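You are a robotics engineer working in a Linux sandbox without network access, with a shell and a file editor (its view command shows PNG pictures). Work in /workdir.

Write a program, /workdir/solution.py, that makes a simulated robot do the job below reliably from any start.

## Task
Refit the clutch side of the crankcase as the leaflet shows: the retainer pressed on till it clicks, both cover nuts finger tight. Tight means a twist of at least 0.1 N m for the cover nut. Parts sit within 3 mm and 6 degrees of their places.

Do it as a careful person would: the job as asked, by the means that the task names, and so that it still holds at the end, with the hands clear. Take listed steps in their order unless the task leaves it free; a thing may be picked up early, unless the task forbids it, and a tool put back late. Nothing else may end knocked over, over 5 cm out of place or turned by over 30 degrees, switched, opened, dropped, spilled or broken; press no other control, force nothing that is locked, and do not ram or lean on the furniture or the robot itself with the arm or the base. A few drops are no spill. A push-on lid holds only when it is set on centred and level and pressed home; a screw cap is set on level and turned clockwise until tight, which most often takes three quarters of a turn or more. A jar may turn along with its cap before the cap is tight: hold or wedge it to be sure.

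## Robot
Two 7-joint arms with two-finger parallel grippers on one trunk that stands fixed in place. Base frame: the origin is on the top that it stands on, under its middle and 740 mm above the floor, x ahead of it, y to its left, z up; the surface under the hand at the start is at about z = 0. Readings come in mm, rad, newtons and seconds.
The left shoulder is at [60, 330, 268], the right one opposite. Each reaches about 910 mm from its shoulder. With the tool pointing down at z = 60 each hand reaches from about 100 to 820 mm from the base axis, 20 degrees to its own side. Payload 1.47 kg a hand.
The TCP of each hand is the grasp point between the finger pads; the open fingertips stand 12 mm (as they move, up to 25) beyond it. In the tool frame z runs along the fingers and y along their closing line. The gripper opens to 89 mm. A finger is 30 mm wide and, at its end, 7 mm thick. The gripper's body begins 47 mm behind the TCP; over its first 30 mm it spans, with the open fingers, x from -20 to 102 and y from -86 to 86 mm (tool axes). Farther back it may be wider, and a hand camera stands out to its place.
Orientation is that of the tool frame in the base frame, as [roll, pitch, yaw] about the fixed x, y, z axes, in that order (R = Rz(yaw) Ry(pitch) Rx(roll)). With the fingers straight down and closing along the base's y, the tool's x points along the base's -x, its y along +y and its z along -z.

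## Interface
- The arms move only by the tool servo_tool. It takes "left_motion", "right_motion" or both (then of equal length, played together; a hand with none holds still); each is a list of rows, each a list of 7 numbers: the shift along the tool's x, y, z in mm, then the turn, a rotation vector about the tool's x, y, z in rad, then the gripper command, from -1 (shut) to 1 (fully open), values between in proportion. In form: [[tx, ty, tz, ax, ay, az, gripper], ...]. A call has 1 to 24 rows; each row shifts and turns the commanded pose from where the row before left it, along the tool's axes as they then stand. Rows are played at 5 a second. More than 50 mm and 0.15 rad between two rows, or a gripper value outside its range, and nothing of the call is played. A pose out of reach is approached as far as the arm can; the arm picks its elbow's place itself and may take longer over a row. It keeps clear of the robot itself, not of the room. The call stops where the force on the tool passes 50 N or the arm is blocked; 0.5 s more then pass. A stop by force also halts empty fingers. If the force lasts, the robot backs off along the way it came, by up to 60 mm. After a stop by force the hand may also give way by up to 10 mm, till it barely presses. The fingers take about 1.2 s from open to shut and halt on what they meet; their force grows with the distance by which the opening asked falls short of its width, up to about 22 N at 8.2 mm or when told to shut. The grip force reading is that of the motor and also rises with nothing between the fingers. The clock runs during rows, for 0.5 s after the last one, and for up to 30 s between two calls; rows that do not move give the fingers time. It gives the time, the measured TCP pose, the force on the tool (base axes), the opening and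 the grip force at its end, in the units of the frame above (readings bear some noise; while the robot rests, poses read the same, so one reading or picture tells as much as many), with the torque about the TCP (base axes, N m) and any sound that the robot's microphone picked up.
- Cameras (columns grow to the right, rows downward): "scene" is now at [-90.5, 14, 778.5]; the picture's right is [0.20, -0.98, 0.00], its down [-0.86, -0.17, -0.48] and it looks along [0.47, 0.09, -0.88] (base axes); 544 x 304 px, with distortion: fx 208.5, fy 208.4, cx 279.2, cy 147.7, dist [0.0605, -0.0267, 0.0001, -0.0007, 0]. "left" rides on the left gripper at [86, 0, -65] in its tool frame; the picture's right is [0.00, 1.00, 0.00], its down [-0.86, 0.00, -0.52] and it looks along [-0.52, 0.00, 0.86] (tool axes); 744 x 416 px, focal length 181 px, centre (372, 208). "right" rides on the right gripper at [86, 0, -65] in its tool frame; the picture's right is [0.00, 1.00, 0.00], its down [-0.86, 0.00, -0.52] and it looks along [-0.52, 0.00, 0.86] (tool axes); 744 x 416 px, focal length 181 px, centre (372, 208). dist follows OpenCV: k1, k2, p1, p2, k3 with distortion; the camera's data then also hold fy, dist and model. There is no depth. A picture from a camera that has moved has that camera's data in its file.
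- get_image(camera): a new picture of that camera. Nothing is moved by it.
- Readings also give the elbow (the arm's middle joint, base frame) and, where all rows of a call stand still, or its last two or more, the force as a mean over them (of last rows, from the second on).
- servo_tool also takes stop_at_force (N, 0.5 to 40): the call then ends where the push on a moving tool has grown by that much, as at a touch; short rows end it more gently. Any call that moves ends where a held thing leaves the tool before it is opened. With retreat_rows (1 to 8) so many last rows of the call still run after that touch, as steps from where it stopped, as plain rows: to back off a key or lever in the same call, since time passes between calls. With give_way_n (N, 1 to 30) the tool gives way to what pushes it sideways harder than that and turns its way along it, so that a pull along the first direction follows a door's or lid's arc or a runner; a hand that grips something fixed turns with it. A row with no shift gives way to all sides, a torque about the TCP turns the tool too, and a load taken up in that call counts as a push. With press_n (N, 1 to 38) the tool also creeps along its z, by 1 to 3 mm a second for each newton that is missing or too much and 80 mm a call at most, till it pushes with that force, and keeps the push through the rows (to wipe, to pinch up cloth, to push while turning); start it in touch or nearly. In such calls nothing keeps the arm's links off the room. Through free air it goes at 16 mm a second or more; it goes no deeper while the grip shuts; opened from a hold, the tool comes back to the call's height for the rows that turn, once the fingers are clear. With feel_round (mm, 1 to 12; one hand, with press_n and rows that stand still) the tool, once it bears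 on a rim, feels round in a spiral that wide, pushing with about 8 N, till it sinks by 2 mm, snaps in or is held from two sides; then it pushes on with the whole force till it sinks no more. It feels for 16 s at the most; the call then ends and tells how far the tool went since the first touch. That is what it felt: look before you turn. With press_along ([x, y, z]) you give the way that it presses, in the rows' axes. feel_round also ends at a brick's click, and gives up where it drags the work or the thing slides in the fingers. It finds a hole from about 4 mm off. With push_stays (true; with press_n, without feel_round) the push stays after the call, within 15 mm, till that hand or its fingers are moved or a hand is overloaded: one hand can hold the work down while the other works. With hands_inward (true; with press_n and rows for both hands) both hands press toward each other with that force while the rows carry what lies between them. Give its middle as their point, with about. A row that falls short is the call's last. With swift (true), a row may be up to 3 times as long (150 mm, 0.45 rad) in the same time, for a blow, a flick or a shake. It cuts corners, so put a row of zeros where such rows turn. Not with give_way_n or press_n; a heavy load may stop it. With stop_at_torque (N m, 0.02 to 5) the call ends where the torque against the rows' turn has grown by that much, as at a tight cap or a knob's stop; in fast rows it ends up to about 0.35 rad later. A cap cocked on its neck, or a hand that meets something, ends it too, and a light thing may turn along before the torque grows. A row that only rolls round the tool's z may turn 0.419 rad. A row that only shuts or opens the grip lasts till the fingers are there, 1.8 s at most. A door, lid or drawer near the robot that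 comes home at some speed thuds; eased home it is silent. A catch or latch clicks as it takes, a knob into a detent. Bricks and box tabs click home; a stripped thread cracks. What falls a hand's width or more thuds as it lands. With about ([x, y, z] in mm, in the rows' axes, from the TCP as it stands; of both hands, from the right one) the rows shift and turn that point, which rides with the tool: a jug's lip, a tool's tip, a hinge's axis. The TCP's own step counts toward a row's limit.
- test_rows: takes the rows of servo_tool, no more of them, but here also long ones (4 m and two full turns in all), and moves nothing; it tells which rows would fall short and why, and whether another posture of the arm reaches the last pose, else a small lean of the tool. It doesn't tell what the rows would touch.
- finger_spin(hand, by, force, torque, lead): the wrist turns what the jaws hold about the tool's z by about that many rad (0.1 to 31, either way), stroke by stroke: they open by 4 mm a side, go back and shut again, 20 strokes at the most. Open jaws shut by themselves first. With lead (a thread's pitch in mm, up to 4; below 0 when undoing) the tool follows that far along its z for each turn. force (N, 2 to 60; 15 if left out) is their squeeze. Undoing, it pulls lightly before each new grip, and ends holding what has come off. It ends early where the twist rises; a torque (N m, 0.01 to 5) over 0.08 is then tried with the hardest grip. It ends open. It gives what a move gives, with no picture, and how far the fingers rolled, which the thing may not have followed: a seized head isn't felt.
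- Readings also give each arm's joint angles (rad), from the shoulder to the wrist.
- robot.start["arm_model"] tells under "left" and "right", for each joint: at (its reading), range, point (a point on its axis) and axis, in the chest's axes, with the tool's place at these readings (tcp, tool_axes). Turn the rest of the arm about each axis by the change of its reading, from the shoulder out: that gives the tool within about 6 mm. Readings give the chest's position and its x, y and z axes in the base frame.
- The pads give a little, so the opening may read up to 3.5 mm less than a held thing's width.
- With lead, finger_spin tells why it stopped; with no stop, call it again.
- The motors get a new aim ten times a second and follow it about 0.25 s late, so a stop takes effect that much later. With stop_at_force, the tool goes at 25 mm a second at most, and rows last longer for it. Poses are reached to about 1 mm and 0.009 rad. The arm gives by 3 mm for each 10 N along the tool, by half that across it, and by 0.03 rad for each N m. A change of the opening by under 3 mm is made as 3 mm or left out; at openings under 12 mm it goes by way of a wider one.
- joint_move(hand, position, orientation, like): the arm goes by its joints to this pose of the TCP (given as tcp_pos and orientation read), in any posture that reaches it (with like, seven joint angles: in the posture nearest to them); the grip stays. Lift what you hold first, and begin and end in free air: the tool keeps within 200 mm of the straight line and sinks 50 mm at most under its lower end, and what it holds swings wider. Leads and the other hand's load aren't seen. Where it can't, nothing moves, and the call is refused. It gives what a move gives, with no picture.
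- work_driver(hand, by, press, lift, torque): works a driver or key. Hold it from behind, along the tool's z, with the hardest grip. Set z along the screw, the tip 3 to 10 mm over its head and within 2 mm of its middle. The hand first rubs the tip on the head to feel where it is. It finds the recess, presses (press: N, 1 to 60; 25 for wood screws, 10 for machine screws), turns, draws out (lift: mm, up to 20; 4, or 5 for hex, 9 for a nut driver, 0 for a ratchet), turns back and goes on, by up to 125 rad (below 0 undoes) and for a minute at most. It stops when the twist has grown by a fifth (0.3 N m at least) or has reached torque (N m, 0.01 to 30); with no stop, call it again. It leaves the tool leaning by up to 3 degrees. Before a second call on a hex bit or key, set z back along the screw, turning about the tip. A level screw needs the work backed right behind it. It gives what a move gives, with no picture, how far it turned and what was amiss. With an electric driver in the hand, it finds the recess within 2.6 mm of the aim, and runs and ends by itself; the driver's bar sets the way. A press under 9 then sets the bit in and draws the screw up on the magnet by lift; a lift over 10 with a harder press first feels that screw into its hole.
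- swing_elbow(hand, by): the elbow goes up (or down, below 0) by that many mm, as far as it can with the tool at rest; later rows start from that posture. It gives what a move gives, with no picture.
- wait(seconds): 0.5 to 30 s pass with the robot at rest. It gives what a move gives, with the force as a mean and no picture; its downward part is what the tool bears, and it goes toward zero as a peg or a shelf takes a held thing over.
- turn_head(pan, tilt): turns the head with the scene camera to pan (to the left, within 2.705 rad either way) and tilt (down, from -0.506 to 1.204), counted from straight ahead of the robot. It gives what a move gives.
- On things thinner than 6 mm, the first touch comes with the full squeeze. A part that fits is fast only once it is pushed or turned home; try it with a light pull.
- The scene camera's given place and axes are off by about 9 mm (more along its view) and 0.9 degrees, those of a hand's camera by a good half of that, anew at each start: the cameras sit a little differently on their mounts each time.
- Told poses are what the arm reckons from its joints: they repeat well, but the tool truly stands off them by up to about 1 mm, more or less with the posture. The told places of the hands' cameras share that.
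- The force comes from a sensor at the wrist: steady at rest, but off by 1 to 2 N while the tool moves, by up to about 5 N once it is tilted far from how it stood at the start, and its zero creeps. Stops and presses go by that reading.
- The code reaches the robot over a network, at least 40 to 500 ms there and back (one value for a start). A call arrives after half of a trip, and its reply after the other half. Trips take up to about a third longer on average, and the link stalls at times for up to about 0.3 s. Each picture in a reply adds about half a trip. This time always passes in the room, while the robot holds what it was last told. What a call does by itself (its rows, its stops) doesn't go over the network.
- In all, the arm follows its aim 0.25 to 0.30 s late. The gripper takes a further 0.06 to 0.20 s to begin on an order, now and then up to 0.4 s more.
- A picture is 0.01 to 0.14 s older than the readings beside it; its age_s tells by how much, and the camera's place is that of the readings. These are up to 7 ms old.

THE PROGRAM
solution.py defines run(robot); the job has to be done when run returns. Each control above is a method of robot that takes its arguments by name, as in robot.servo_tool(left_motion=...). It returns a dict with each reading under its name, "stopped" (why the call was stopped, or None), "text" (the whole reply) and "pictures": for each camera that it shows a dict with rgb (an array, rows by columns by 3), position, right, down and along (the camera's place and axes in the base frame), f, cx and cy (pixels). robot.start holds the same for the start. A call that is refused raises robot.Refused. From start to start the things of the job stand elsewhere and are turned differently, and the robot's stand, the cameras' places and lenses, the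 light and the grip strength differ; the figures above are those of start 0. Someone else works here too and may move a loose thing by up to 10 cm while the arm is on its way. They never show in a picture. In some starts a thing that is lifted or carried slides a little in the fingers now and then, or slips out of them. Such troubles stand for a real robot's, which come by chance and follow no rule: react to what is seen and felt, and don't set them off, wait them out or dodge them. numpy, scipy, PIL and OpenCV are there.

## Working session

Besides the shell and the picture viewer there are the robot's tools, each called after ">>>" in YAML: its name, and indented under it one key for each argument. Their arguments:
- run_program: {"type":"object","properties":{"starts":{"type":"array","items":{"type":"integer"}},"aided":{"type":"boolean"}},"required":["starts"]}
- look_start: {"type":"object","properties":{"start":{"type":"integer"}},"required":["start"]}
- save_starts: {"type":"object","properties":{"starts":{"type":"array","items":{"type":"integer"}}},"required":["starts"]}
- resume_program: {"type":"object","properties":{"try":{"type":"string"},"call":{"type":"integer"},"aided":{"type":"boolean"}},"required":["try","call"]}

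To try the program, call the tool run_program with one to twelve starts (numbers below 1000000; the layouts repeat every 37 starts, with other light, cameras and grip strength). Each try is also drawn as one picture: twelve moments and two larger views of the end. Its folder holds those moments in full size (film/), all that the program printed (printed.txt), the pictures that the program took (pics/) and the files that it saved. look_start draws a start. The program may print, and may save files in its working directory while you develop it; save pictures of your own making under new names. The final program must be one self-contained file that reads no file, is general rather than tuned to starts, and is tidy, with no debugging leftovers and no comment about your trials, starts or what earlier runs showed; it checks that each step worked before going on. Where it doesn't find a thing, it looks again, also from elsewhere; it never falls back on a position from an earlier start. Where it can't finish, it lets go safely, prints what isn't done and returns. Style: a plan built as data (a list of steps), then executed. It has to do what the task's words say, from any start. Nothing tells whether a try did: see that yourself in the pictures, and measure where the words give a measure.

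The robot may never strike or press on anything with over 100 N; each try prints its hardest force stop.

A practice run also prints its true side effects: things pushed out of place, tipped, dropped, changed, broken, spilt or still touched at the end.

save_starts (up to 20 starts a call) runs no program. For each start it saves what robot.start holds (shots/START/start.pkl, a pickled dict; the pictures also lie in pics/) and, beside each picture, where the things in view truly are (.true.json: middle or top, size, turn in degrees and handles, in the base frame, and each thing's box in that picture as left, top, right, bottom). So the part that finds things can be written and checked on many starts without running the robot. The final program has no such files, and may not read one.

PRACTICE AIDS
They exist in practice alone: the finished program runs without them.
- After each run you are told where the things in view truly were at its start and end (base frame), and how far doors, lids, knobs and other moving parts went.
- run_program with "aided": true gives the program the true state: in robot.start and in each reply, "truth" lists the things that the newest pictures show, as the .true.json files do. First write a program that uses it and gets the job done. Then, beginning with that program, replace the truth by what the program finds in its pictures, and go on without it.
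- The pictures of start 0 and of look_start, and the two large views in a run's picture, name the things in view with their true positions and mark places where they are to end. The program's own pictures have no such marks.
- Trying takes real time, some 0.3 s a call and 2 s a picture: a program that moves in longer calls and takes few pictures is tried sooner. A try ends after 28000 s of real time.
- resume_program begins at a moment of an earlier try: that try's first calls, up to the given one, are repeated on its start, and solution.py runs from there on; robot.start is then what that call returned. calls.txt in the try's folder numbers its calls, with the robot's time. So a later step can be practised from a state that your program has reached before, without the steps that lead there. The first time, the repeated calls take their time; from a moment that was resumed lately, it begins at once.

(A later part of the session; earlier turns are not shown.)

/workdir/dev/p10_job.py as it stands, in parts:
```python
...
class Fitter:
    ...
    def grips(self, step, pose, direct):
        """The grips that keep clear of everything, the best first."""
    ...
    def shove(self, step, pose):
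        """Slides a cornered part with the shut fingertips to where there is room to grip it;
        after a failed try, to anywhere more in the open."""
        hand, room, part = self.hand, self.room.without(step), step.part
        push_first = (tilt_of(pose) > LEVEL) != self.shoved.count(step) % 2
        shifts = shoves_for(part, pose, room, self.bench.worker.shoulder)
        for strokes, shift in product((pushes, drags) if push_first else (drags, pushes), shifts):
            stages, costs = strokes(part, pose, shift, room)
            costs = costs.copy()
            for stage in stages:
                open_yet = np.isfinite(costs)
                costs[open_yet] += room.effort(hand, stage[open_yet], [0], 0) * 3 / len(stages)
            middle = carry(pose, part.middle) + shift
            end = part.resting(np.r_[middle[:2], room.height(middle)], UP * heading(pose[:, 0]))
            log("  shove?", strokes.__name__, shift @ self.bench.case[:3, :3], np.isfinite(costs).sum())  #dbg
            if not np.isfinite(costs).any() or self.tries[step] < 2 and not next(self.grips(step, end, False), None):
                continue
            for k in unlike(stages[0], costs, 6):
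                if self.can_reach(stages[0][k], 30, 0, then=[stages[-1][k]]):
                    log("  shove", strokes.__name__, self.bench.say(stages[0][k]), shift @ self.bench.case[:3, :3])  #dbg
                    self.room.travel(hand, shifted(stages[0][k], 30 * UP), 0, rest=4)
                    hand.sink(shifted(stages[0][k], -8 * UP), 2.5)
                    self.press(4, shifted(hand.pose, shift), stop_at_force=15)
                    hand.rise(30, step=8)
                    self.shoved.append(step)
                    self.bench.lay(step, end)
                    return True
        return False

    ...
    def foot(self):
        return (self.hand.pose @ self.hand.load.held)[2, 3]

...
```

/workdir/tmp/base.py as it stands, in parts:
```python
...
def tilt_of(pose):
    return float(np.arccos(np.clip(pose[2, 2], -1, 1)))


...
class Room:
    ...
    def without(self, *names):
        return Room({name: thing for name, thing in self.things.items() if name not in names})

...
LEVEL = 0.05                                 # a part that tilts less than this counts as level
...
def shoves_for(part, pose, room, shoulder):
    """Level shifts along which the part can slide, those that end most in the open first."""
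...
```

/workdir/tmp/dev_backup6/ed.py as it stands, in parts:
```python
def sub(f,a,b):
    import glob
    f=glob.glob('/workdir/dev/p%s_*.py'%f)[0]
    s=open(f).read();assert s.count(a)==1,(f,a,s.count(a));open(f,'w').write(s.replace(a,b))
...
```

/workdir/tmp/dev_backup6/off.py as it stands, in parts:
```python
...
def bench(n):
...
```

```bash
cd /workdir; cat dev/p9_grip.py; grep -v -E "test_rows|raise |grip\?" runs/056_start219/debug.txt | cut -c1-200 | head -120
```

```text
from p8_bench import *
#---
# ---------------------------------------------------------------- how to grip

EASY_LEANS = -0.6, 1.15                      # the least and the most of the tool, at the bench
FAR_LEANS = -0.78, 1.42                      # likewise, for a part that needs them
LEVEL = 0.05                                 # a part that tilts less than this counts as level
UPTURNED = 2.0                               # and one that tilts more than this as upside down
DETOUR = 4.0                                 # the cost of setting a part down to grip it anew
JAW_PLAY = 14.0                              # by which the open fingers are wider than the part


@dataclass(eq=False)
class Load:
    part: Part
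    held: np.ndarray                         # the part's pose in the tool's frame
    width: float

    def leans(self):
        """Leans of the tool at which the part can be set down, each with the tilt that it leaves."""
        level = self.part.righting(np.arctan2(self.held[0, 2], -self.held[2, 2]))
        easy, far = np.clip(level, *EASY_LEANS), np.clip(level, *FAR_LEANS)
        tool = pointing_down((0, 0, 0), 0, far)
        lowest = carry(tool @ self.held, self.part.corners)[:, 2].min()
        needed = abs(level - easy) > 0.7 and carry(tool, body_points(self.width))[:, 2].min() > lowest + 5
        return [(lean, abs(level - lean)) for lean in ([easy, far] if needed else [easy])]


@dataclass(eq=False)
class Grip:
    held: np.ndarray
    width: float                             # of the part where the fingers meet it
    opening: float                           # of the fingers before they close
    spare: float                             # how much higher the fingers would still hold it
    scrapes: bool                            # whether they have to bear on the ground as they close
    direct: bool                             # whether the part can go straight to its seat


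def bite(part, leans, asides, depths):
    """For each grip: the share of the part's flank between the pads, and whether they reach its skirt."""
    half, foot, top = part.flanks
    radius, rim = part.skirt

    def covered(across, up, margin):
        x = np.outer(np.cos(leans), across) + np.outer(np.sin(leans), up) - asides[:, None]
        z = np.outer(np.sin(leans), across) - np.outer(np.cos(leans), up) - depths[:, None]
        return (np.abs(x) < 15 + margin) & (z < margin)

    across, up = np.meshgrid(np.linspace(-half, half, 5), (np.arange(10) - 4.5) / 10 * (top - foot))
    chord = np.linspace(-1, 1, 9) * np.sqrt(max(radius ** 2 - part.width ** 2 / 4, 0))
    skirt = covered(chord, np.full(9, rim - (foot + top) / 2), 0.9).any(1) & (radius > 0)
    return covered(across.ravel(), up.ravel(), 0).mean(1), skirt


def grips_on(part, pose):
    """Tool poses in the part's frame that grip its flanks, with their widths, spare depths and costs."""
    half, foot, top = part.flanks
    tilted = tilt_of(pose) > LEVEL
    free = not part.closing or (tilted and part.small)
    ways = heading(pose[2]) * tilted + np.arange(12) * np.pi / 12 if free else part.closing
    turns = [(way + side, lean) for way in ways for side in (np.pi / 2, -np.pi / 2) for lean in np.arange(-18, 24) * 0.15]
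    frames = np.array([pointing_down(UP * (foot + top) / 2, *turn) for turn in turns])
    world = pose @ frames
    lean, roll = np.arctan2(world[:, 2, 0], -world[:, 2, 2]), np.abs(world[:, 2, 1])
    usable = np.flatnonzero((lean > FAR_LEANS[0]) & (lean < EASY_LEANS[1]) & (roll < (0.55 if part.oblong else 0.2)))
    k, aside, depth = np.reshape(np.meshgrid(usable, (0, -5, 5, -10, 10), np.arange(-3, 11.0)), (3, -1))
    k = k.astype(int)
    against = np.array(turns)[k, 1]
    share, skirt = bite(part, against, aside, depth)
    spare = sum(bite(part, against, aside, depth - less)[0] > 0.25 for less in range(1, 8))
    widths = np.where(skirt, 2 * part.skirt[0], part.width)
    righting = part.righting(against)
    costs = (3 * (1 - share) + np.abs(aside) / 8 + 1.2 * np.abs(lean[k]) + 4 * roll[k] + 2 * skirt
             + 8 * np.abs(righting - np.clip(righting, *EASY_LEANS))
             + 0.1 * np.abs(depth - (top - foot) / 2 - 1.5) + 0.8 * np.maximum(5.5 - depth - (top - foot) / 2, 0))
    keep = (share > 0.25) & (widths < 70)
    grips = frames[k][keep]
    tips = np.array([tip_reach(width) for width in widths[keep]])
    grips[:, :3, 3] += grips[:, :3, 0] * aside[keep, None] + grips[:, :3, 2] * (depth[keep] - tips)[:, None]
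    return grips, widths[keep], spare[keep], costs[keep]


def lies_flat(part, pose, ground):
    """Whether it is the thin plate, with no room for the fingertips under its edge."""
    return part is PLATE and ground.gap(carry(pose, [(0, 27, 0), (0, -27, 0)]), 0) < 4.5


def pinches_on(part):
    """Likewise for the plate where it lies flat: the fingertips' corners slide in along the ground."""
    yaws, leans = np.reshape(np.meshgrid((0, np.pi), (-0.55, 0.55, 0.75, 0.95)), (2, -1))
    grips = np.array([pointing_down((0, 0, 0), yaw, lean) @ frame((15 * np.sign(lean), 0, -tip_reach(part.width)))
                      for yaw, lean in zip(yaws, leans)])
    return grips, np.full(len(grips), part.width), np.full(len(grips), 4), 2 * np.abs(leans - 0.7)


def turnovers(pose):
    """Ways for the tool to turn the upturned cover over. Lifted by its tail, it swings nose down between
    the pads; the tool tips it on past the upright, and lays it down in an arc about its nose."""
    place = frame(carry(pose, (113, 0, 11)), UP * heading(-pose[:, 0]))
    arc = [(176 * np.cos(pitch) - 22, 176 * np.sin(pitch) - 2, 1.2) for pitch in np.linspace(1.1, 0.2, 10)]
    for side, lean in ((1, -0.3), (-1, 0.3), (1, 0), (-1, 0.6)):
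        corners = [place @ pointing_down((ahead, 0, up), np.pi * (side > 0), lean + side * tip) @ frame(-18 * UP)
                   for ahead, up, tip in [(0, 0, 0), (35, 185, 0), (35, 185, 1.2), *arc]]
        yield np.array(corners[:1] + [tool for a, b in zip(corners, corners[1:]) for tool in straight(a, b, 20)])


@lru_cache
def touches():
    """Poses at which the shut fingertips rest on the origin, with their costs."""
    tools, costs = [], []
    for yaw, lean, roll in product(np.arange(36) * np.pi / 18, np.arange(-3, 7) * 0.2, np.arange(-2, 3) * 0.2):
        tool = pointing_down((0, 0, 0), yaw, lean) @ frame(turn=(roll, 0, 0))
        for x in [-15 * np.sign(lean)] if lean else (0, -11, 11):
            tools.append(shifted(tool, -tool[:3, :3] @ (x, -7 * np.sign(roll and tool[2, 1]), tip_reach(0))))
            costs.append(abs(x) / 15 + abs(lean) + 3 * abs(roll))
    return np.array(tools), np.array(costs)


def shoves_for(part, pose, room, shoulder):
    """Level shifts along which the part can slide, those that end most in the open first."""
    shifts = np.array([(*shift, 0) for length in (25, 45, 80, 120) for shift in polygon(length, 16)])
    way = carry(pose, part.corners) + np.linspace(0.2, 1, 12)[:, None, None, None] * shifts[:, None]
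    climb = np.maximum(room.height(way) - way[..., 2] - 2, 0).mean((0, 2))
    ends = carry(pose, part.middle) + shifts[:, None] + ring_of(part.size[1] / 2 + 12, 0)
    walled = np.minimum(room.height(ends, 3), 50).mean(1)
    cramped = np.maximum(170 - norm((ends.mean(1) - shoulder)[:, :2]), 0)
    costs = walled / 10 + norm(shifts) / 100 + 4 * climb + cramped / 15
    return np.array([shifts[k] for k in np.argsort(costs) if climb[k] < 0.7 and cramped[k] < 60][:20])


def drags(part, pose, shift, room):
    """Strokes that take the part along under the fingertips: tool poses by stage, and costs."""
    middle, heights = carry(pose, part.middle), carry(pose, part.corners)[:, 2]
    tools, costs = touches()
    tools = shifted(tools, np.r_[middle[:2], np.percentile(heights, 50 if part is PLATE else 85)])
    sunk = UP * (room.height(middle + shift) - heights.min())
    return [tools, shifted(tools, shift / 2), shifted(tools, shift + sunk / 2)], costs


def pushes(part, pose, shift, room):
    """Strokes that push the part from behind, with the fingertips on the ground; likewise."""
    middle, corners = carry(pose, part.middle), carry(pose, part.corners)
    way, across = shift / norm(shift), np.cross(UP, shift) / norm(shift)
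    tools, costs = (np.concatenate([each] * 3) for each in touches())
    tips, aside = carry_all(tools, finger_points(0)), np.repeat((0, -5, 5), len(tools) // 3)
    low = tips[..., 2] < min(np.ptp(corners[:, 2]), 8)
    lead = np.where(tips[..., 2] < np.ptp(corners[:, 2]), tips @ way, 0).max(1)
    starts = (middle - np.outer(lead + ((middle - corners) @ way).max() + 3, way)
              + np.outer(aside - (tips @ across * low).sum(1) / low.sum(1), across)) * (1, 1, 0)
    spots = starts + np.linspace(0, 1, 6)[:, None, None] * shift
    heights = spots[..., 2] = np.array([1 - room.gap(tips + spot[:, None], 0) for spot in spots])
    bites = (heights[0] < corners[:, 2].max() - min(4, part.size[2] / 4)) & (heights[0] > corners[:, 2].min() - 8)
    smooth = (np.diff(heights, axis=0) < 0.5).all(0)
    return [shifted(tools, spot) for spot in spots], np.where(bites & smooth, costs + lead / 15 + np.abs(aside) / 5, np.inf)
  raised [-0.64 -0.44 -0.19  2.69 -0.14  0.58  0.1 ] 632.0646787133331
  raised [-0.97 -1.38 -0.16  2.95 -0.16  1.57  0.19] 728.6554141141216
  raised [ 0.2  -1.25  0.14  2.92  0.14  1.48 -0.16] 822.3446676282653
  raised [ 1.01 -0.96  0.24  2.82  0.21  1.28 -0.2 ] 688.526323500473
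seen cover on the studs [401.  218.6   1.7] tilt 0.5 yaw -158.5
seen side plate on the studs [ 264.4 -103.9   21. ] tilt 1.4 yaw 7.6
seen retainer pressed on [ 15.9 -71.    7.6] tilt 35.5 yaw 89.7
seen first cover nut tight [  79.  -191.4   12.8] tilt 180.0 yaw -46.3
seen second cover nut tight [299.5 -85.8  21.7] tilt 0.0 yaw 150.7
STEP retainer pressed on 350
  raised [ 1.07 -0.54  0.47  3.01 -0.13  1.12  2.58] 637.434789041526
  inspect retainer 0.57 0.61 [ 16.  -71.4   8.9] tilt 37.8 yaw 97.8
  inspect retainer 0.62 0.64 [ 15.3 -71.3   7.2] tilt 35.6 yaw 83.9
  raised [ 0.71 -0.92 -0.24  2.52 -0.2   1.53  0.25] 709.6603351141941
  shove? pushes [110.97 -45.68   0.  ] 0
  shove? pushes [ 73.98 -30.45   0.  ] 0
  shove? pushes [80.    0.18  0.  ] 0
  shove? pushes [-120.     -0.26    0.  ] 1
  shove? pushes [120.     0.26   0.  ] 0
  shove? pushes [ 85.04 -84.67   0.  ] 0
  shove? pushes [ 41.61 -17.13   0.  ] 0
  shove? pushes [ 31.89 -31.75   0.  ] 0
  shove? pushes [ 56.69 -56.44   0.  ] 0
  shove? pushes [45.   0.1  0. ] 6
  shove? pushes [25.    0.05  0.  ] 12
  shove? pushes [23.12 -9.52  0.  ] 0
  shove? pushes [ 17.72 -17.64   0.  ] 0
  shove? pushes [-80.    -0.18   0.  ] 3
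  shove? pushes [-25.    -0.05   0.  ] 23
  shove? pushes [-45.   -0.1   0. ] 4
  shove? pushes [-23.08  -9.62   0.  ] 0
  shove? drags [110.97 -45.68   0.  ] 9
  shove? drags [ 73.98 -30.45   0.  ] 8
  shove? drags [80.    0.18  0.  ] 5
  shove? drags [-120.     -0.26    0.  ] 3
  shove? drags [120.     0.26   0.  ] 3
  shove? drags [ 85.04 -84.67   0.  ] 2
  shove? drags [ 41.61 -17.13   0.  ] 6
  shove? drags [ 31.89 -31.75   0.  ] 5
  shove? drags [ 56.69 -56.44   0.  ] 3
  shove? drags [45.   0.1  0. ] 10
  shove? drags [25.    0.05  0.  ] 12
  shove? drags [23.12 -9.52  0.  ] 7
  shove? drags [ 17.72 -17.64   0.  ] 7
  shove? drags [-80.    -0.18   0.  ] 4
  shove? drags [-25.    -0.05   0.  ] 11
  shove? drags [-45.   -0.1   0. ] 7
  shove? drags [-23.08  -9.62   0.  ] 0
  raised [ 0.69 -0.89  0.12  2.52  0.09  1.51 -0.12] 716.6331846768815
  raised [ 0.54 -0.89 -0.13  2.52 -0.11  1.51  0.14] 728.3805057171057
  shove? pushes [110.97 -45.68   0.  ] 0
  shove? pushes [ 73.98 -30.45   0.  ] 0
  shove? pushes [80.    0.18  0.  ] 0
  shove? pushes [-120.     -0.26    0.  ] 0
  shove? pushes [120.     0.26   0.  ] 0
  shove? pushes [ 85.04 -84.67   0.  ] 0
  shove? pushes [ 41.61 -17.13   0.  ] 0
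  shove? pushes [ 31.89 -31.75   0.  ] 0
  shove? pushes [ 56.69 -56.44   0.  ] 0
  shove? pushes [45.   0.1  0. ] 0
  shove? pushes [25.    0.05  0.  ] 0
  shove? pushes [23.12 -9.52  0.  ] 0
  shove? pushes [ 17.72 -17.64   0.  ] 0
  shove? pushes [-80.    -0.18   0.  ] 0
  shove? pushes [-25.    -0.05   0.  ] 42
  shove? pushes [-45.   -0.1   0. ] 8
  shove? pushes [-23.08  -9.62   0.  ] 0
  shove? drags [110.97 -45.68   0.  ] 3
  shove? drags [ 73.98 -30.45   0.  ] 3
  shove? drags [80.    0.18  0.  ] 3
  shove? drags [-120.     -0.26    0.  ] 0
  shove? drags [120.     0.26   0.  ] 3
  shove? drags [ 85.04 -84.67   0.  ] 6
  shove? drags [ 41.61 -17.13   0.  ] 6
  shove? drags [ 31.89 -31.75   0.  ] 7
  shove? drags [ 56.69 -56.44   0.  ] 5
  shove? drags [45.   0.1  0. ] 6
  shove? drags [25.    0.05  0.  ] 6
  shove? drags [23.12 -9.52  0.  ] 7
  shove? drags [ 17.72 -17.64   0.  ] 7
  shove? drags [-80.    -0.18   0.  ] 0
  shove? drags [-25.    -0.05   0.  ] 2
  shove? drags [-45.   -0.1   0. ] 0
  shove? drags [-23.08  -9.62   0.  ] 2
!! retainer pressed on: no grip on it is in reach
STEP retainer pressed on 544
  raised [ 1.15 -0.51  0.39  3.01 -0.17  1.11  2.63] 624.4326225357092
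  inspect retainer 0.59 0.63 [ 15.9 -71.1   7.9] tilt 38.2 yaw 90.1
  raised [ 0.45 -1.15 -1.08  2.92 -0.71  1.35 -1.9 ] 775.5861112301814
  inspect retainer 0.61 0.6 [ 15.5 -71.1   7.1] tilt 37.8 yaw 91.8
  shove? pushes [110.97 -45.68   0.  ] 0
  shove? pushes [ 73.98 -30.45   0.  ] 0
  shove? pushes [80.    0.18  0.  ] 0
  shove? pushes [-120.     -0.26    0.  ] 1
  shove? pushes [120.     0.26   0.  ] 0
  shove? pushes [ 85.04 -84.67   0.  ] 0
  shove? pushes [ 41.61 -17.13   0.  ] 0
  shove? pushes [ 31.89 -31.75   0.  ] 0
  shove? pushes [ 56.69 -56.44   0.  ] 0
  shove? pushes [45.   0.1  0. ] 6
  shove? pushes [25.    0.05  0.  ] 12
  shove? pushes [23.12 -9.52  0.  ] 0
  shove? pushes [ 17.72 -17.64   0.  ] 0
  shove? pushes [-80.    -0.18   0.  ] 3
  shove? pushes [-25.    -0.05   0.  ] 23
  shove pushes [ 50.  -79.   39.7] tilt 180.0 yaw 30.1 [-25.    -0.05   0.  ]
  press 4 {'stop_at_force': 15} [ 25.2 -78.1  32.2] tilt 179.9 yaw 29.9 None []
  raised [-0.51 -0.51 -0.25  3.03  0.05  0.87 -2.62] 657.1668159928304
  inspect retainer 0.57 0.61 [  1.5 -74.8   5.6] tilt 22.0 yaw 92.3
  raised [ 0.67 -0.99  0.22  3.02 -0.02  1.32 -0.74] 742.5246495704793
  inspect retainer 0.6 0.6 [  1.1 -74.1   5.6] tilt 29.4 yaw 86.0
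  shove? drags [110.97 -45.68   0.  ] 0
  shove? drags [-120.     -0.26    0.  ] 2
  shove? drags [120.     0.26   0.  ] 0
  shove? drags [ 73.98 -30.45   0.  ] 2
  shove drags [  7.9 -85.7  38.3] tilt 157.1 yaw -69.9 [ 73.98 -30.45   0.  ]
  press 4 {'stop_at_force': 15} [  80.3 -115.4   24.2] tilt 156.8 yaw -69.8 None []
  raised [ 0.57 -0.9   0.19  2.53  0.15  1.51 -0.2 ] 734.6792972255967
  raised [ 0.93 -0.53  0.56  3.    0.17  0.87  2.5 ] 652.5035423038897
  inspect retainer 0.0 0.0 [  82.5 -100.9    5.9] tilt 0.0 yaw 90.1
```

```bash
cd /workdir; grep -v -E "test_rows|raise |grip\?|shove\?|raised" runs/056_start219/debug.txt | cut -c1-200 | sed -n 18,80p; tail -30 runs/056_start219/printed.txt | cut -c1-200
```

```text
  press 4 {'stop_at_force': 15} [  80.3 -115.4   24.2] tilt 156.8 yaw -69.8 None []
  inspect retainer 0.0 0.0 [  82.5 -100.9    5.9] tilt 0.0 yaw 90.1
  inspect retainer 0.63 0.67 [  2.9 -76.2  11.7] tilt 27.7 yaw 89.3
  inspect retainer 0.61 0.61 [  1.3 -75.4   5.8] tilt 28.9 yaw 87.9
  shove pushes [ 39.4 -79.6  39.3] tilt 163.8 yaw 30.1 [-25.    -0.05   0.  ]
  press 4 {'stop_at_force': 15} [ 37.5 -78.2  34.6] tilt 163.9 yaw 30.0 stopped in row 4 (right hand): the force on the tool changed by as much as was asked; the commanded pose now lies on the row's l
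  inspect retainer 0.34 0.38 [ -8.5 -74.2  20.3] tilt 41.6 yaw 98.4
  inspect retainer 0.14 0.03 [-12.4 -77.4  30.5] tilt 71.8 yaw 72.6
  inspect retainer 0.62 0.66 [  3.3 -76.7  11.5] tilt 28.3 yaw 88.2
  inspect retainer 0.6 0.62 [  1.6 -75.6   4.8] tilt 29.2 yaw 87.6
  shove drags [ -3.5 -86.3  40. ] tilt 163.8 yaw 70.1 [110.97 -45.68   0.  ]
  press 4 {'stop_at_force': 15} [ -4.1 -85.7  42.6] tilt 163.6 yaw 70.0 None []
  inspect retainer 0.01 0.01 [ 120.3 -132.8    5.9] tilt 0.0 yaw 90.1
  inspect retainer 0.62 0.66 [  4.4 -77.4  17.8] tilt 31.5 yaw 90.5
  inspect retainer 0.62 0.6 [  1.  -76.1   5.6] tilt 26.0 yaw 82.6
  touched 31.54189580420777 [-0.2 -0.9 -0.1] spare 2
!! retainer pressed on: something is in the fingers' way
STEP retainer pressed on 954
  inspect retainer 0.63 0.67 [  2.1 -76.5   9.4] tilt 28.4 yaw 89.3
  inspect retainer 0.63 0.64 [  1.  -75.9   5.3] tilt 27.2 yaw 89.7
  shove pushes [ 39.  -80.   39.3] tilt 163.8 yaw 30.1 [-25.    -0.05   0.  ]
  press 4 {'stop_at_force': 15} [ 17.4 -80.6  34.1] tilt 164.1 yaw 30.3 None []
  inspect retainer 0.55 0.59 [ -7.9 -76.3   7. ] tilt 17.3 yaw 92.2
  inspect retainer 0.27 0.43 [-13.8 -78.8  -1.1] tilt 0.0 yaw 88.8
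  inspect retainer 0.55 0.59 [ -7.2 -76.4   5. ] tilt 24.8 yaw 89.4
  inspect retainer 0.56 0.55 [ -7.4 -76.    5.2] tilt 26.4 yaw 87.5
!! retainer pressed on: no grip on it is in reach
  unwound [ 0.11 -0.17  0.01  1.55  0.    1.76 -0.  ]
!! ['retainer pressed on'] 1151
retainer pressed on: no grip on it is in reach
retainer pressed on: something is in the fingers' way
retainer pressed on: no grip on it is in reach
['retainer pressed on'] 1151
```

```bash
cd /workdir; cat dev/p7_find.py dev/p8_bench.py
```

```text
from p6_look import *
#---
# ---------------------------------------------------------------- the parts

def ramp(value, zero, one):
    return np.clip((value - zero) / (one - zero), 0, 1)


def steel(tint):
    return ramp(np.hypot(tint[..., 0], tint[..., 1] + 0.02), 0.18, 0.06) * ramp(tint[..., 2], -0.9, -0.5)


def white(tint):
    return steel(tint) * ramp(tint[..., 2], -0.6, -0.2)


def black(tint):
    return ramp(tint[..., 2], -0.3, -0.7) * ramp(norm(tint[..., :2]), 0.4, 0.2)


def gold(tint):
    return ramp(tint[..., 1] + 0.6 * tint[..., 0], 0.2, 0.45)


def brass(tint):
    return ramp(tint[..., 1] - tint[..., 0], 0.1, 0.4) * ramp(tint[..., 0], -0.6, -0.4) * (1 - 0.7 * wood(tint))


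def orange(tint):
    return ramp(tint[..., 0], -0.3, -0.55)


def wood(tint):
    return ramp(np.hypot(tint[..., 0] + 0.18, tint[..., 1] - 0.28), 0.16, 0.07) * ramp(tint[..., 2], -0.5, -0.2)


def ring_of(radius, z, at=(0, 0)):
    return np.c_[polygon(radius, 12, at), np.full(12, z)]


@dataclass(eq=False)
class Part:
    name: str
    shape: Shape
    paint: Callable                          # how well a tint fits it, from 0 to 1
    core: np.ndarray                         # points inside its material
    blot: tuple                              # radii: it fills the first two, not the last two
    period: float                            # the turn after which it looks the same; 0 if round
    leans: tuple                             # tilts at which it can rest
    width: float                             # between the fingers
    flanks: tuple                            # half length, foot and top of the faces to be gripped
    skirt: tuple = (0, 0)                    # radius and top of a wider foot that is not to be gripped
    closing: tuple = ()                      # the directions that the fingers may close in; all if empty
    reach: float = 9.0                       # how far its middle may be from the middle of its blot
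    ends: int = 1                            # 2 if it fits either way up

    def __post_init__(self):
        self.corners = self.shape.corners()
        low, high = self.corners.min(0), self.corners.max(0)
        self.middle, self.size = (low + high) / 2, high - low
        self.small, self.oblong = self.size[0] < 30, self.period > 2
        grid = np.meshgrid(*(np.linspace(a, b, int(b - a) // 20 + 2) for a, b in zip(low, high)))
        self.hull = np.reshape(grid, (3, -1)).T

    def yaws(self):
        count = max(1, round(self.period / min(0.27, 4 / self.size[0] ** 0.8)))
        return np.arange(count) * self.period / count

    def resting(self, spot, turn):
        """The pose with this attitude that stands on the spot."""
        pose = frame(turn=turn)
        middle = carry(pose, self.middle)
        return shifted(pose, spot - (*middle[:2], carry(pose, self.corners)[:, 2].min()))

    def righting(self, lean):
        """The tool's lean that sets the part level, when it is held at this lean to its axis."""
        return wrap(lean - 0.28, 2 * np.pi / self.ends) + 0.28

    def attitudes(self):
        upright = [frame(turn=UP * yaw) for yaw in self.yaws()]
        leaning = [frame(turn=(*axis, 0)) for lean in self.leans if lean < 3
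                   for axis in polygon(lean, 8 if np.sin(lean) < 0.6 else 16)]
        flipped = [pose @ frame(turn=(0, lean, 0)) for pose in upright for lean in self.leans if lean > 3]
        return upright, leaning, flipped


BEARING = Part("needle bearing", needle_bearing(), brass, ring_of(7, 13.5), (0, 8, 14, 20),
               0, (0.55, 1.05, np.pi / 2), 15.3, (0, 0, 14), ends=2)
DRUM = Part("clutch drum", clutch_drum(), steel, ring_of(22, 12), (0, 26, 36, 44),
            np.pi / 3, (0.22, 0.55, 0.95, 2.65, np.pi), 60, (0, 0, 14), reach=12)
SPROCKET = Part("rim sprocket", rim_sprocket(), black, ring_of(15.8, 5), (10, 18, 23, 30),
                np.pi / 3, (0.3, 0.58, 1.05, np.pi / 2), 35.5, (0, 0, 9), ends=2)
RETAINER = Part("retainer", retainer(), gold, np.r_[ring_of(5, 6), ring_of(10, 0.6)], (0, 10, 17, 24),
                0, (0.35, 0.65, 1.2, 2.1, 2.7, np.pi), 16, (0, 1.2, 10), (12.5, 1.2))
PLATE = Part("side plate", side_plate(), white, np.r_[ring_of(13, 1, (-22, 0)), ring_of(13, 1, (22, 0))],
             (0, 22, 54, 62), 2 * np.pi, (0.2, 0.42, 0.7), 50.5, (12, 0, 2), closing=(np.pi / 2,), reach=24)
COVER = Part("cover", sprocket_cover(), orange, np.r_[ring_of(33, 20), ring_of(14, 20, (90, 0))],
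             (0, 30, 120, 124), 2 * np.pi, (0.12, 0.26, 0.45, 3.04), 50.5, (0, 23, 34), (60, 23), (-0.5, -0.25, 0, 0.25, 0.5), 72)
NUT = Part("cover nut", cover_nut(), steel, ring_of(5.3, 11), (0, 8, 14, 20),
           np.pi / 3, (0.35, 0.7, 1.2, 1.7, 2.5, np.pi), 13, (3, 1.2, 12), (8.5, 1.2), tuple(np.arange(3) * np.pi / 3))
PARTS = (COVER, PLATE, DRUM, SPROCKET, RETAINER, BEARING, NUT)       # the plainest to see first


def likeness(part, pose, shots):
    """How well the edges and the colour in the pictures fit the part at this pose."""
    core = carry(pose, part.core)
    paint = [fit for shot in shots for fit in part.paint(shot.tints(core))[shot.open_to(core, part.shape)]]
    return agreement(part.shape, pose, shots)[0] * min(0.3 + sum(paint) / (len(paint) + 1), 1)


def spun(part, pose, shots):
    """The pose turned about the part's own axis to where it agrees best."""
    poses = [pose @ frame(turn=UP * yaw) for yaw in part.yaws()]
    return pose if part.oblong else best_match(part.shape, poses, shots, [(0, 0, 0)], 0.6)[0][1]


def as_carried(part, pose, shot):
    """The pose of a held part in a picture. A long one is followed as it slides or swings between the pads."""
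    if not part.oblong:
        return refine(part.shape, pose, [shot], (2, 2, 0, 0, 0, 0.05 * bool(part.period)))
    near = refine(part.shape, pose, [shot], (2, 2, 1, 0.02, 0.02, 0.05))
    swung = [shot.tool @ frame(turn=(0, pitch, 0)) @ inverse(shot.tool) @ pose for pitch in np.arange(-3, 4) * 0.04]
    slides = np.array(list(product(np.arange(-12, 13), [0], np.arange(-4, 9)))) * 1.5 @ shot.tool[:3, :3].T
    far = [refine(part.shape, match, [shot], (3, 3, 3, 0.05, 0.05, 0.05), (4, 3, 2, 1.5, 1.5))
           for _, match in best_match(part.shape, swung, [shot], slides, 0.6, 4)]
    return max([near, *far], key=lambda seen: likeness(part, seen, [shot]) + 0.04 * (seen is near))


def oddness(part, pose, ground):
    """What speaks against a pose: that it sinks into the ground, leans or is upside down."""
    lowest, tilt = carry(pose, part.corners)[:, 2].min(), tilt_of(pose)
    under = ground.height(carry(pose, part.core))
    sunk = max(np.median(under) - 8 * np.sin(tilt) ** 0.5, under.min()) - lowest - 2
    return 0.03 * max(sunk, 0) + 0.04 * (tilt > 0.01) + 0.07 * (tilt > 2.4)


def places_near(part, spot, ground, reach, step):
    """Where the part's lowest point may be, on the ground or as high as the spot suggests;
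    and one of these places that is near the spot and in the open."""
    foot = np.r_[spot[:2], max(spot[2] - part.middle[2], 0)]
    places = foot * (1, 1, 0) + square_of_shifts(reach, step)
    under = ground.height(places[:, None] + np.r_[ring_of(part.size[1] / 2, 0), [(0, 0, 0)]])
    levels = np.arange(max(foot[2] // 3 - 5, 0), foot[2] // 3 + 7)[:, None, None] * 3
    borne = (np.abs(levels - under - 5) < 7).any(-1) | (np.abs(levels - foot[2]) < 7)[..., 0]
    places, buried = (places + levels * UP)[borne], np.maximum(under - levels, 0).mean(-1)[borne]
    return places, places[np.argmin(norm(places - foot) + 3 * buried)]


def match_part(part, spot, shots, ground, reach):
    """Likeness and pose of the part as it best fits the pictures within reach of the spot."""
    step = max(1.5, reach / 6)
    places, start = places_near(part, spot, ground, reach, step)

    def matches(turns, keep, slack=0.0):
        poses = [part.resting(start, turn[:3, :3]) for turn in turns]
        for _, pose in best_match(part.shape, poses, shots, places - start, 0.4 * step, keep):
            pose = refine(part.shape, pose, shots, (5, 5, 4, slack, slack, 0.2), (1.5 + 0.5 * step, 2))
            tilt = max(slack, 0.05 * part.oblong)
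            pose = refine(part.shape, spun(part, pose, shots), shots, (3, 3, 3, tilt, tilt, 0.2), (2, 1.5, 1.5))
            yield likeness(part, pose, shots) - oddness(part, pose, ground), pose

    upright, leaning, flipped = part.attitudes()
    found = list(matches(upright, 2))
    if part.oblong:
        yaws = [heading(pose[:, 0]) + turn for _, pose in found for turn in (0, np.pi)]
        leaning = [frame(turn=UP * yaw) @ lean for yaw in yaws for lean in leaning]
    return max([*found, *matches(leaning, 5, 0.2), *matches(flipped, 1 + part.oblong)], key=lambda match: match[0])


# ---------------------------------------------------------------- the bench from above

def ring_mean(image, inner, outer):
    ticks = np.arange(-(outer // 2), outer // 2 + 1) * CELL
    radius = np.hypot(ticks, ticks[:, None])
    inside = ((inner <= radius) & (radius <= outer)).astype(np.float32)
    return cv2.filter2D(image.astype(np.float32), -1, inside / inside.sum())


class TopView:
    """Pictures fused into one view from above, each spot taken from the nearest ones."""

    def __init__(self, case, ground, green, shots):
        grid = np.meshgrid(np.arange(-620, 660, CELL), np.arange(-400, 400, CELL), [0.0], indexing="ij")
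        self.points, self.shots = carry(case, np.concatenate(grid, -1)), shots
        self.points[..., 2] = ground.height(self.points)
        points = self.points + 9 * UP
        coarse, total, weights = points[2::4, 2::4], np.zeros(points.shape), np.full(points.shape[:2], 1e-9)
        for shot in shots:
            free = shot.open_to(coarse.reshape(-1, 3)).reshape(coarse.shape[:2])
            weight = ndimage.binary_erosion(free) * (250 / norm(coarse - shot.camera[:3, 3])) ** 8
            weight = cv2.resize(weight.astype(np.float32), points.shape[1::-1])
            total += shot.tints(points) * weight[..., None]
            weights += weight
        self.seen = weights > 1e-4
        self.tint = np.where(self.seen[..., None], total / weights[..., None], green).astype(np.float32)
        self.green = self.seen & (norm(self.tint[..., :2] - green[:2]) < 0.06)
        levels = np.clip(self.tint * (250, 250, 90) + 128, 0, 255).astype(np.uint8)
        self.odd = ramp(norm(levels.astype(np.float32) - cv2.medianBlur(levels, 21)), 6, 50)
        bare, mat = np.argwhere(ndimage.binary_opening(self.green, np.ones((5, 5)))), 0 * levels[..., 0]
        if len(bare):
            cv2.fillConvexPoly(mat, cv2.convexHull(bare[:, ::-1]), 1)
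        self.on_bench = ndimage.binary_erosion(mat, iterations=3)

    def boards(self):
        """The outlines of the wooden boards."""
        wooden = ndimage.binary_opening((wood(self.tint) > 0.5) & self.on_bench, np.ones((3, 3)))
        labels, count = ndimage.label(ndimage.binary_closing(wooden, np.ones((3, 3))))
        patches = [self.points[labels == k + 1][:, :2] for k in range(count)]
        return [cv2.boxPoints(cv2.minAreaRect(patch.astype(np.float32))) for patch in patches if len(patch) > 500]

    def spots(self, part, taken, ground):
        """Where the colours suggest that the part lies, the likeliest first."""
        paint = part.paint(self.tint) * (self.odd if part.small else 1)
        merit = ring_mean(paint, *part.blot[:2]) - ring_mean(paint, *part.blot[2:])
        floor = ground.height(self.points, 0)
        merit *= self.on_bench & self.seen & (taken.height(self.points, 0) < floor + 4)
        merit *= np.where(floor > 12, 0.4, 1)
        peaks = (merit == ndimage.maximum_filter(merit, part.blot[1] + 3)) & (merit > 0.08)
        return sorted(zip(merit[peaks], self.points[peaks]), key=lambda spot: -spot[0])

    def match(self, part, spot, ground, reach):
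        shots = [shot for shot in self.shots if shot.open_to(spot[None] + 10 * UP)[0]]
        shots = sorted(shots, key=lambda shot: norm(shot.camera[:3, 3] - spot))[:3]
        return match_part(part, spot, shots, ground, reach)

    def sightings(self, part, spots, ground):
        """Poses at which the part may lie near these spots, the likeliest first."""
        found = []
        for merit, spot in spots:
            score, pose = self.match(part, spot, ground, part.reach)
            found.append((merit ** 2 * score, pose))
        return [pose for rank, pose in sorted(found, key=lambda match: -match[0]) if rank > 0.002]

    def comb(self, part, around, radius, ground):
        """The best match in each tile that is not bare bench, from a spot outward."""
        reach = max(part.reach, 12)
        cells = int(2 * reach / CELL)
        cluttered = ndimage.uniform_filter(np.float32(self.on_bench & self.seen & ~self.green), cells) > 0.08
        spots = self.points[::cells, ::cells][cluttered[::cells, ::cells]]
        away = norm((spots - around)[:, :2])
        for spot in spots[np.argsort(away)[:(away < radius).sum()]]:
            heights = ground.height(spot + square_of_shifts(reach, 3))
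            while len(heights) > 8:
                level = heights.min()
                heights = heights[heights > level + 20]
                yield self.match(part, np.r_[spot[:2], level + 5 + part.middle[2]], ground, reach)
from p7_find import *
#---
# ---------------------------------------------------------------- the work place

POLE = Shape(1).rod(32, 0, 900, flanks=False).rod(55, 0, 60, flanks=False)
ARM_FOOT = Shape(1).rod(68, 0, 30, flanks=False).rod(60, 30, 190, flanks=False)
IDLE_ARM = Shape(1).rod(66, 0, 900, flanks=False)
WALL = Shape(1).block(rectangle(-1500, 1500, -15, 300), 0, 2000)
SURVEY = (-350, -240, -120, 10, 140, 270, 400)       # along the crankcase's x
SURE = 0.34                                          # the likeness of a part that is really there


class Bench:
    """What is known of the work place, and the looking that keeps it up to date."""

    def __init__(self, robot):
        self.screens = {}
        self.hands = [Hand(robot, name, self.screens) for name in SIDES]
        self.worker = self.helper = None     # the hand nearer to the crankcase, and the other one
        self.hand = None                     # the one of the two that is not parked
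        self.case = self.green = self.view = None
        self.room = Room()                   # all that the hand has to keep clear of
        self.ground = Room()                 # all that a part can lie on
        self.loose = {}                      # by step: the pose of the part that waits for it
        self.room.put("pole", POLE, np.eye(4))

    def fix(self, name, bulk, pose, screen=None):
        self.room.put(name, bulk, pose)
        self.ground.put(name, bulk, pose)
        if screen:
            self.screens[name] = screen, pose

    def lay(self, step, pose):
        """Notes where the step's part lies loose; None if it is in the hand or lost."""
        self.room.remove(step)
        self.ground.remove(step)
        self.screens.pop(step, None)
        self.loose.pop(step, None)
        if pose is not None:
            self.loose[step] = pose
            self.room.put(step, step.part.shape, pose)

    def find_case(self, robot):
        """Finds the crankcase, and picks the hand that is nearer to it."""
        shots = [Shot(hand, robot.start["pictures"][hand.name], hand.opening) for hand in self.hands]
        for turn in (1.2, -1.2, 0, None):
            score, self.case = max(map(find_crankcase, shots), key=lambda match: match[0])
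            if score > 0.4:
                break
            if turn is None:
                raise Mishap("the crankcase is not in sight")
            for hand in self.hands:
                hand.play(hand.swing(hand.from_arm([380, hand.state()[1], 460, turn, 0, 0])), 2)
            shots = [hand.look() for hand in self.hands]
        self.worker, self.helper = sorted(self.hands, key=lambda hand: norm(hand.shoulder - self.case[:3, 3]))
        self.hand, (_, bearing, _, turn, _, _) = self.worker, self.helper.state()
        self.helper.play(self.helper.swing(self.helper.from_arm([230, bearing, 620, turn, 0, 0]), step=44))
        self.worker.wall = self.helper.wall = find_wall(self.case, shots)
        self.room.put("wall", WALL, self.worker.wall)
        self.room.put("case", crankcase_bulk(), self.case)
        return [shot for shot in shots if shot.hand is self.worker]

    def work_with(self, hand, spot=None):
        """Parks the other arm if that one was at work: stretched upward, with its narrow side to the spot.
        An arm rises and sinks close to its own shoulder, since it has to pass under the parked hand."""
        idle = self.hand
        for height in (300, 620) if idle is not hand else ():
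            bearing = idle.first_bearing if spot is None else heading(spot - idle.shoulder)
            self.room.travel(idle, idle.from_arm([230, bearing, height, 0, 0, 0]))
        self.hand = hand
        for each in self.hands:
            self.room.put(each.name, ARM_FOOT if each is hand else IDLE_ARM, frame(each.shoulder * (1, 1, 0)))
        if idle is not hand:
            self.room.travel(hand, shifted(hand.pose, (300 - hand.pose[2, 3]) * UP))

    def measure_case(self):
        """Pictures of the crankcase from three sides, which give its pose and the camera's."""
        hand, middle = self.hand, carry(self.case, (50, 0, 0))
        for height, spread in ((230, 1.9), (250, 1.5)):
            shots = []
            for turn in np.array([spread, 0, -spread]) * (np.sign(hand.state()[3]) or 1):
                yaw = heading(middle - hand.shoulder) + turn
                pose = camera_at(middle + (50 * np.cos(yaw), 50 * np.sin(yaw), height), yaw, 0)
                if not shots:
                    self.room.travel(hand, frame((*pose[:2, 3], 350), pose[:3, :3]), rest=0)
                self.room.travel(hand, pose, rest=2)
                shots.append(hand.look())
            case = calibrate(hand, self.case, shots)
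            log("cal", [agreement(CASE, case, [shot])[0] for shot in shots])  #dbg
            if min(agreement(CASE, case, [shot])[0] for shot in shots) > 0.45:
                self.case = case
                return shots
            hand.eye = np.eye(4)
        raise Mishap("the crankcase could not be measured")

    def get_to_know(self, robot, steps):
        """Finds the fixed things, and a likely place for each step's part."""
        first = self.find_case(robot)
        hand, shots = self.hand, self.measure_case()
        hand.grey = grey_tint(self.case, shots)
        self.green = bench_tint(self.case, shots)
        self.fix("case", crankcase_bulk(), self.case, CASE)
        leaflet = find_leaflet(self.case, shots + first)[1]
        self.room.put("leaflet", leaflet_bulk(), leaflet)
        self.screens.update(leaflet=(PAGE_EDGES, leaflet @ ON_STAND), pole=(POLE, np.eye(4)))
        self.screens.update({each.name: (ARM_FOOT, frame(each.shoulder * (1, 1, 0))) for each in self.hands})
        self.work_with(hand)
        for shot in shots:
            shot.screens = list(self.screens.values())
        self.view = self.survey(1, shots)
        for k, outline in enumerate(self.view.boards()):
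            self.fix(("board", k), Shape(1).block(outline, 0, 10), np.eye(4))
        for part in PARTS:
            waiting = [step for step in steps if step.part is part]
            most = 7 if part is NUT else 1 if part.oblong else 3
            for step, pose in zip(waiting, self.sightings(self.view, part, self.room, most)):
                self.lay(step, pose)
                log("seen", step.name, self.say(pose))  #dbg

    def say(self, pose):  #dbg
        pose = inverse(self.case) @ pose  #dbg
        return "%s tilt %.1f yaw %.1f" % (pose[:3, 3].round(1), np.degrees(tilt_of(pose)), np.degrees(heading(pose[:3, 0])))  #dbg
  #dbg
    def survey(self, side, shots=()):
        spots = [carry(self.case, (x, 110 * side * (-1) ** k, 0)) for k, x in enumerate(SURVEY)]
        return self.look_over(spots, 270, shots)

    def look_over(self, spots, height, shots=()):
        shots = list(shots) + [overview(self.hand, self.room, spot, height) for spot in spots]
        return TopView(self.case, self.ground, self.green, [shot for shot in shots if shot])

    def sightings(self, view, part, taken, most):
        spots = [spot for spot in view.spots(part, taken, self.ground) if not self.is_fixture(part, spot[1])]
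        return [pose for pose in view.sightings(part, spots[:most], self.ground)
                if not self.is_fixture(part, carry(pose, part.middle))]

    def leads(self, part, last):
        """Places to look for a part at: where it last was, near there, then anywhere."""
        def sighted(view, most):
            return [carry(pose, part.middle) for pose in self.sightings(view, part, self.bulky(), 2 * most)[:most]]

        def combed(view, around, radius):
            support = Room({name: thing for name, thing in self.room.things.items()
                            if name in self.ground.things or name in self.loose and not name.part.small})
            weak = []
            for score, pose in view.comb(part, around, radius, support) if part is not COVER else ():
                middle = carry(pose, part.middle)
                if score > 0.15: log("  comb", round(score, 2), self.say(pose))  #dbg
                if score < 0.15 or self.is_fixture(part, middle):
                    continue
                if score > min(self.sure_from(part, pose), SURE):
                    yield middle
                else:
                    weak.append((score, middle))
            yield from (middle for _, middle in sorted(weak, key=lambda match: -match[0])[:2])

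        most = 4 if part.small else 2
        if last is not None:
            spot = carry(last, part.middle)
            yield spot
            view = self.look_over(np.c_[polygon(75, 3, spot[:2]), np.zeros(3)], 170 + 0.4 * spot[2])
            yield from sighted(view, most // 2)
            yield from combed(view, spot, 100)
            yield from sighted(view, most)
        yield from sighted(self.view, most)
        self.view = self.survey(-1)
        yield from sighted(self.view, 2 * most)
        view = self.look_over(carry(self.case, np.c_[BASE_PLATE * (0.8, 1.3), np.zeros(4)]), 190)
        yield from combed(view, carry(self.case, (45, 0, 0)), 170)
        self.view = self.survey(1)
        yield from sighted(self.view, 2 * most)

    def is_fixture(self, part, spot):
        """Whether what looks like a small part is a bolt, a fitted nut or a piece of an arm's foot."""
        heads = [pose[:3, 3] for shape, pose in self.ground.things.values() if shape is NUT.shape]
        heads += list(carry(self.case, np.c_[BOLTS, np.zeros(4)]))
        places = [(head, 9) for head in heads] + [(hand.shoulder, 95) for hand in self.hands]
        return part.small and any(norm((spot - place)[:2]) < radius for place, radius in places)

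    def bulky(self):
        """The room without its small loose parts."""
        return self.room.without(*[step for step in self.loose if step.part.small])

    def sure_from(self, part, pose):
        """The likeness that proves a part; less for one on its side on the bare bench, which it mirrors."""
        middle = carry(pose, part.middle)
        lying = part.small and abs(pose[2, 2]) < 0.4 and middle[2] < 11.5 and not self.bulky().height(middle)
        return SURE + 0.1 * part.oblong - 0.11 * lying

    def is_bare_pad(self, part, pose, shots):
        """Whether what looks like the side plate is the pad itself, whose slot the plate would hide."""
        on_pad = part is PLATE and norm(pose[:3, 3] - carry(self.case, (90, 0, 72))) < 28
        return on_pad and agreement(PAD_SLOT, self.case, shots, square_of_shifts(1, 0.5)).max() > 0.35

    def inspect(self, part, spot):
        """The part's pose and the close pictures that show it, or None if it is not at the spot."""
        shots, reach = [], max(9, part.reach / 3)
        while len(shots) < 2 and (shot := close_up(self.hand, self.room, spot, shots, 165 if part is COVER else 115)):
            shots.append(shot)
            score, pose = match_part(part, spot, shots, self.ground, reach)
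            log("  inspect", part.name, round(score, 2), round(likeness(part, pose, [shot]), 2), self.say(pose))  #dbg
            if score < 0.55 * self.sure_from(part, pose) or likeness(part, pose, [shot]) < 0.4 * score:
                return None
        if not shots or score < self.sure_from(part, pose) or self.is_bare_pad(part, pose, shots):
            return None
        spot = carry(pose, part.middle)
        rivals = [other for other in PARTS if other is not part and other.small and part.small]
        if any(match_part(other, spot, shots, self.ground, 4.5)[0] > score for other in rivals):
            log("  rival")  #dbg
            return None
        return None if self.is_fixture(part, spot) else (pose, shots)

    def locate(self, step):
        """The pose of a part for the step, with the close pictures that show it."""
        part, last, empty = step.part, self.loose.get(step), []
        self.lay(step, None)
        for spot in self.leads(part, last):
            if sum(norm(spot - tried) < 8 for tried in empty) > 1:
                continue
            self.lay(step, part.resting(spot - UP * part.middle[2], np.eye(3) if last is None else last[:3, :3]))
            found = self.inspect(part, spot)
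            self.lay(step, None)
            if found:
                for other, pose in list(self.loose.items()):
                    if other.part.small and norm(carry(pose, other.part.middle) - carry(found[0], part.middle)) < 10:
                        self.lay(other, last if other.part is part else None)
                self.lay(step, found[0])
                return found
            empty.append(spot)
        self.lay(step, last)
        raise Setback(f"the {part.name} is nowhere to be seen")
```

```bash
cd /workdir/dev; python - <<'EOF'
from ed import *
sub('p10_job', '''        """Slides a cornered part with the shut fingertips to where there is room to grip it;
        after a failed try, to anywhere more in the open."""
        hand, room, part = self.hand, self.room.without(step), step.part
        push_first = (tilt_of(pose) > LEVEL) != self.shoved.count(step) % 2
        shifts = shoves_for(part, pose, room, self.bench.worker.shoulder)
''', '''        """Slides a cornered part with the shut fingertips to where there is room to grip it;
        after a failed try, also just farther from the arm's foot."""
        hand, room, part, shoulder = self.hand, self.room.without(step), step.part, self.bench.worker.shoulder
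        push_first = (tilt_of(pose) > LEVEL) != self.shoved.count(step) % 2
        shifts = shoves_for(part, pose, room, shoulder)
''')
sub('p10_job', '''            if not np.isfinite(costs).any() or self.tries[step] < 2 and not next(self.grips(step, end, False), None):
                continue
''', '''            will_do = self.tries[step] > 1 and shift @ (middle - shoulder) > 0
            if not np.isfinite(costs).any() or not (will_do or next(self.grips(step, end, False), None)):
                continue
''')
EOF
cat ed.py; cat build.py; sed -n 120,150p p10_job.py
```

```text
def sub(f,a,b):
    import glob
    f=glob.glob('/workdir/dev/p%s_*.py'%f)[0]
    s=open(f).read();assert s.count(a)==1,(f,a,s.count(a));open(f,'w').write(s.replace(a,b))
def between(f,a,b,new):
    import glob
    f=glob.glob('/workdir/dev/p%s_*.py'%f)[0]
    s=open(f).read();assert s.count(a)==1,(f,a,s.count(a));i=s.index(a);j=s.index(b,i+1) if b else len(s);open(f,'w').write(s[:i]+new+s[j:])
"""python build.py [final] [drop=name,name]: concatenates the parts into ../solution.py"""
import sys,re,glob
final='final' in sys.argv
files=sorted(glob.glob('/workdir/dev/p[0-9]*_*.py'),key=lambda f:int(re.search(r'/p(\d+)_',f).group(1)))
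parts=[]
for f in files:
    s=open(f).read()
    if '#---\n' in s: s=s.split('#---\n',1)[1]
    parts.append(s.strip('\n')+'\n')
s='\n\n'.join(parts)
if final:
    s=''.join(l for l in s.splitlines(True) if '#dbg' not in l)
    assert 'log(' not in re.sub(r'np\.log\(','',s)
else:
    s+='''

import pickle
np.set_printoptions(precision=2,suppress=True,linewidth=200)
cv2.setNumThreads(1)
TAG=['']
def log(*a):
    if a[0]=='STEP': TAG[0]=a[1]
    print(*a,file=_dbg,flush=True)
_dbg=open('debug.txt','w');_print=print
def print(*a,**k):
    _print(*a,**k)
    if 'file' not in k: _print('!!',*a,file=_dbg,flush=True)
_f=open('log.stream','wb');_look=Hand.look
def _logged(h):
    s=_look(h)
    pickle.dump(dict(tag=TAG[0],hand=h.name,told=s.told,rgb=s.rgb.astype(np.uint8),eye=h.eye.copy(),opening=h.opening,time=h.reply['time'],held=h.load and h.load.held,grey=h.grey),_f);_f.flush()
    return s
Hand.look=_logged
_locate=Bench.locate
def _capped(b,step):
    if b.hand.reply['time']>2600: raise Setback('PRACTICE TIME CAP')
    return _locate(b,step)
Bench.locate=_capped
'''
    for a in sys.argv:
        if a.startswith('drop='):
            s+='''
# practice only: lets a part go on its way to the seat, once, to exercise the recovery
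DROP=%r;_rng=np.random.default_rng();_done=set();_line_up=Fitter.line_up
def _dropping(f,step):
    if step in _done or not any(d in step.part.name for d in DROP): return _line_up(f,step)
    _done.add(step);hand=f.hand;travel=f.room.travel
    def cut(hand,end,opening=None,rest=1):
        route=f.room.route(hand,end);n=len(route)
        k=int(_rng.integers(max(n-6,1),n+1) if _rng.random()<0.5 else _rng.integers(1,n+1))
        rows=hand.rows(route[:k]+route[k-1:k]*2)
        for r in rows[-4:]: r[6]=min(2*(hand.opening+9)/89-1,1)
        for i in range(0,len(rows),24): hand.note(hand.robot.servo_tool(**{hand.name+'_motion':rows[i:i+24]}))
        log('  DROP',k,n,f.bench.say(hand.pose@hand.load.held),round(hand.reply['time']))
        load,hand.load=hand.load,None;hand.rise(25);hand.set_opening(0);hand.load=load
        raise Mishap('TEST DROP')
    f.room.travel=cut
    try: return _line_up(f,step)
    finally: f.room.travel=travel
Fitter.line_up=_dropping
'''%(a[5:].split(','),)
out=[a for a in sys.argv[1:] if a.endswith('.py')]
open(out[0] if out else '/workdir/solution.py','w').write(s)
compile(s,'solution.py','exec');print(len(s.splitlines()),'lines')

    def shove(self, step, pose):
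        """Slides a cornered part with the shut fingertips to where there is room to grip it;
        after a failed try, to anywhere more in the open."""
        hand, room, part = self.hand, self.room.without(step), step.part
        push_first = (tilt_of(pose) > LEVEL) != self.shoved.count(step) % 2
        shifts = shoves_for(part, pose, room, self.bench.worker.shoulder)
        for strokes, shift in product((pushes, drags) if push_first else (drags, pushes), shifts):
            stages, costs = strokes(part, pose, shift, room)
            costs = costs.copy()
            for stage in stages:
                open_yet = np.isfinite(costs)
                costs[open_yet] += room.effort(hand, stage[open_yet], [0], 0) * 3 / len(stages)
            middle = carry(pose, part.middle) + shift
            end = part.resting(np.r_[middle[:2], room.height(middle)], UP * heading(pose[:, 0]))
            log("  shove?", strokes.__name__, shift @ self.bench.case[:3, :3], np.isfinite(costs).sum())  #dbg
            if not np.isfinite(costs).any() or self.tries[step] < 2 and not next(self.grips(step, end, False), None):
                continue
            for k in unlike(stages[0], costs, 6):
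                if self.can_reach(stages[0][k], 30, 0, then=[stages[-1][k]]):
                    log("  shove", strokes.__name__, self.bench.say(stages[0][k]), shift @ self.bench.case[:3, :3])  #dbg
                    self.room.travel(hand, shifted(stages[0][k], 30 * UP), 0, rest=4)
                    hand.sink(shifted(stages[0][k], -8 * UP), 2.5)
                    self.press(4, shifted(hand.pose, shift), stop_at_force=15)
                    hand.rise(30, step=8)
                    self.shoved.append(step)
                    self.bench.lay(step, end)
                    return True
        return False

    def turn_over(self, step, pose):Traceback (most recent call last):
  File "<stdin>", line 2, in <module>
  File "/workdir/dev/ed.py", line 3, in sub
    f=glob.glob('/workdir/dev/p%s_*.py'%f)[0]
      ~~~~~~~~~~~~~~~~~~~~~~~~~~~~~~~~~~~~^^^
IndexError: list index out of range
```

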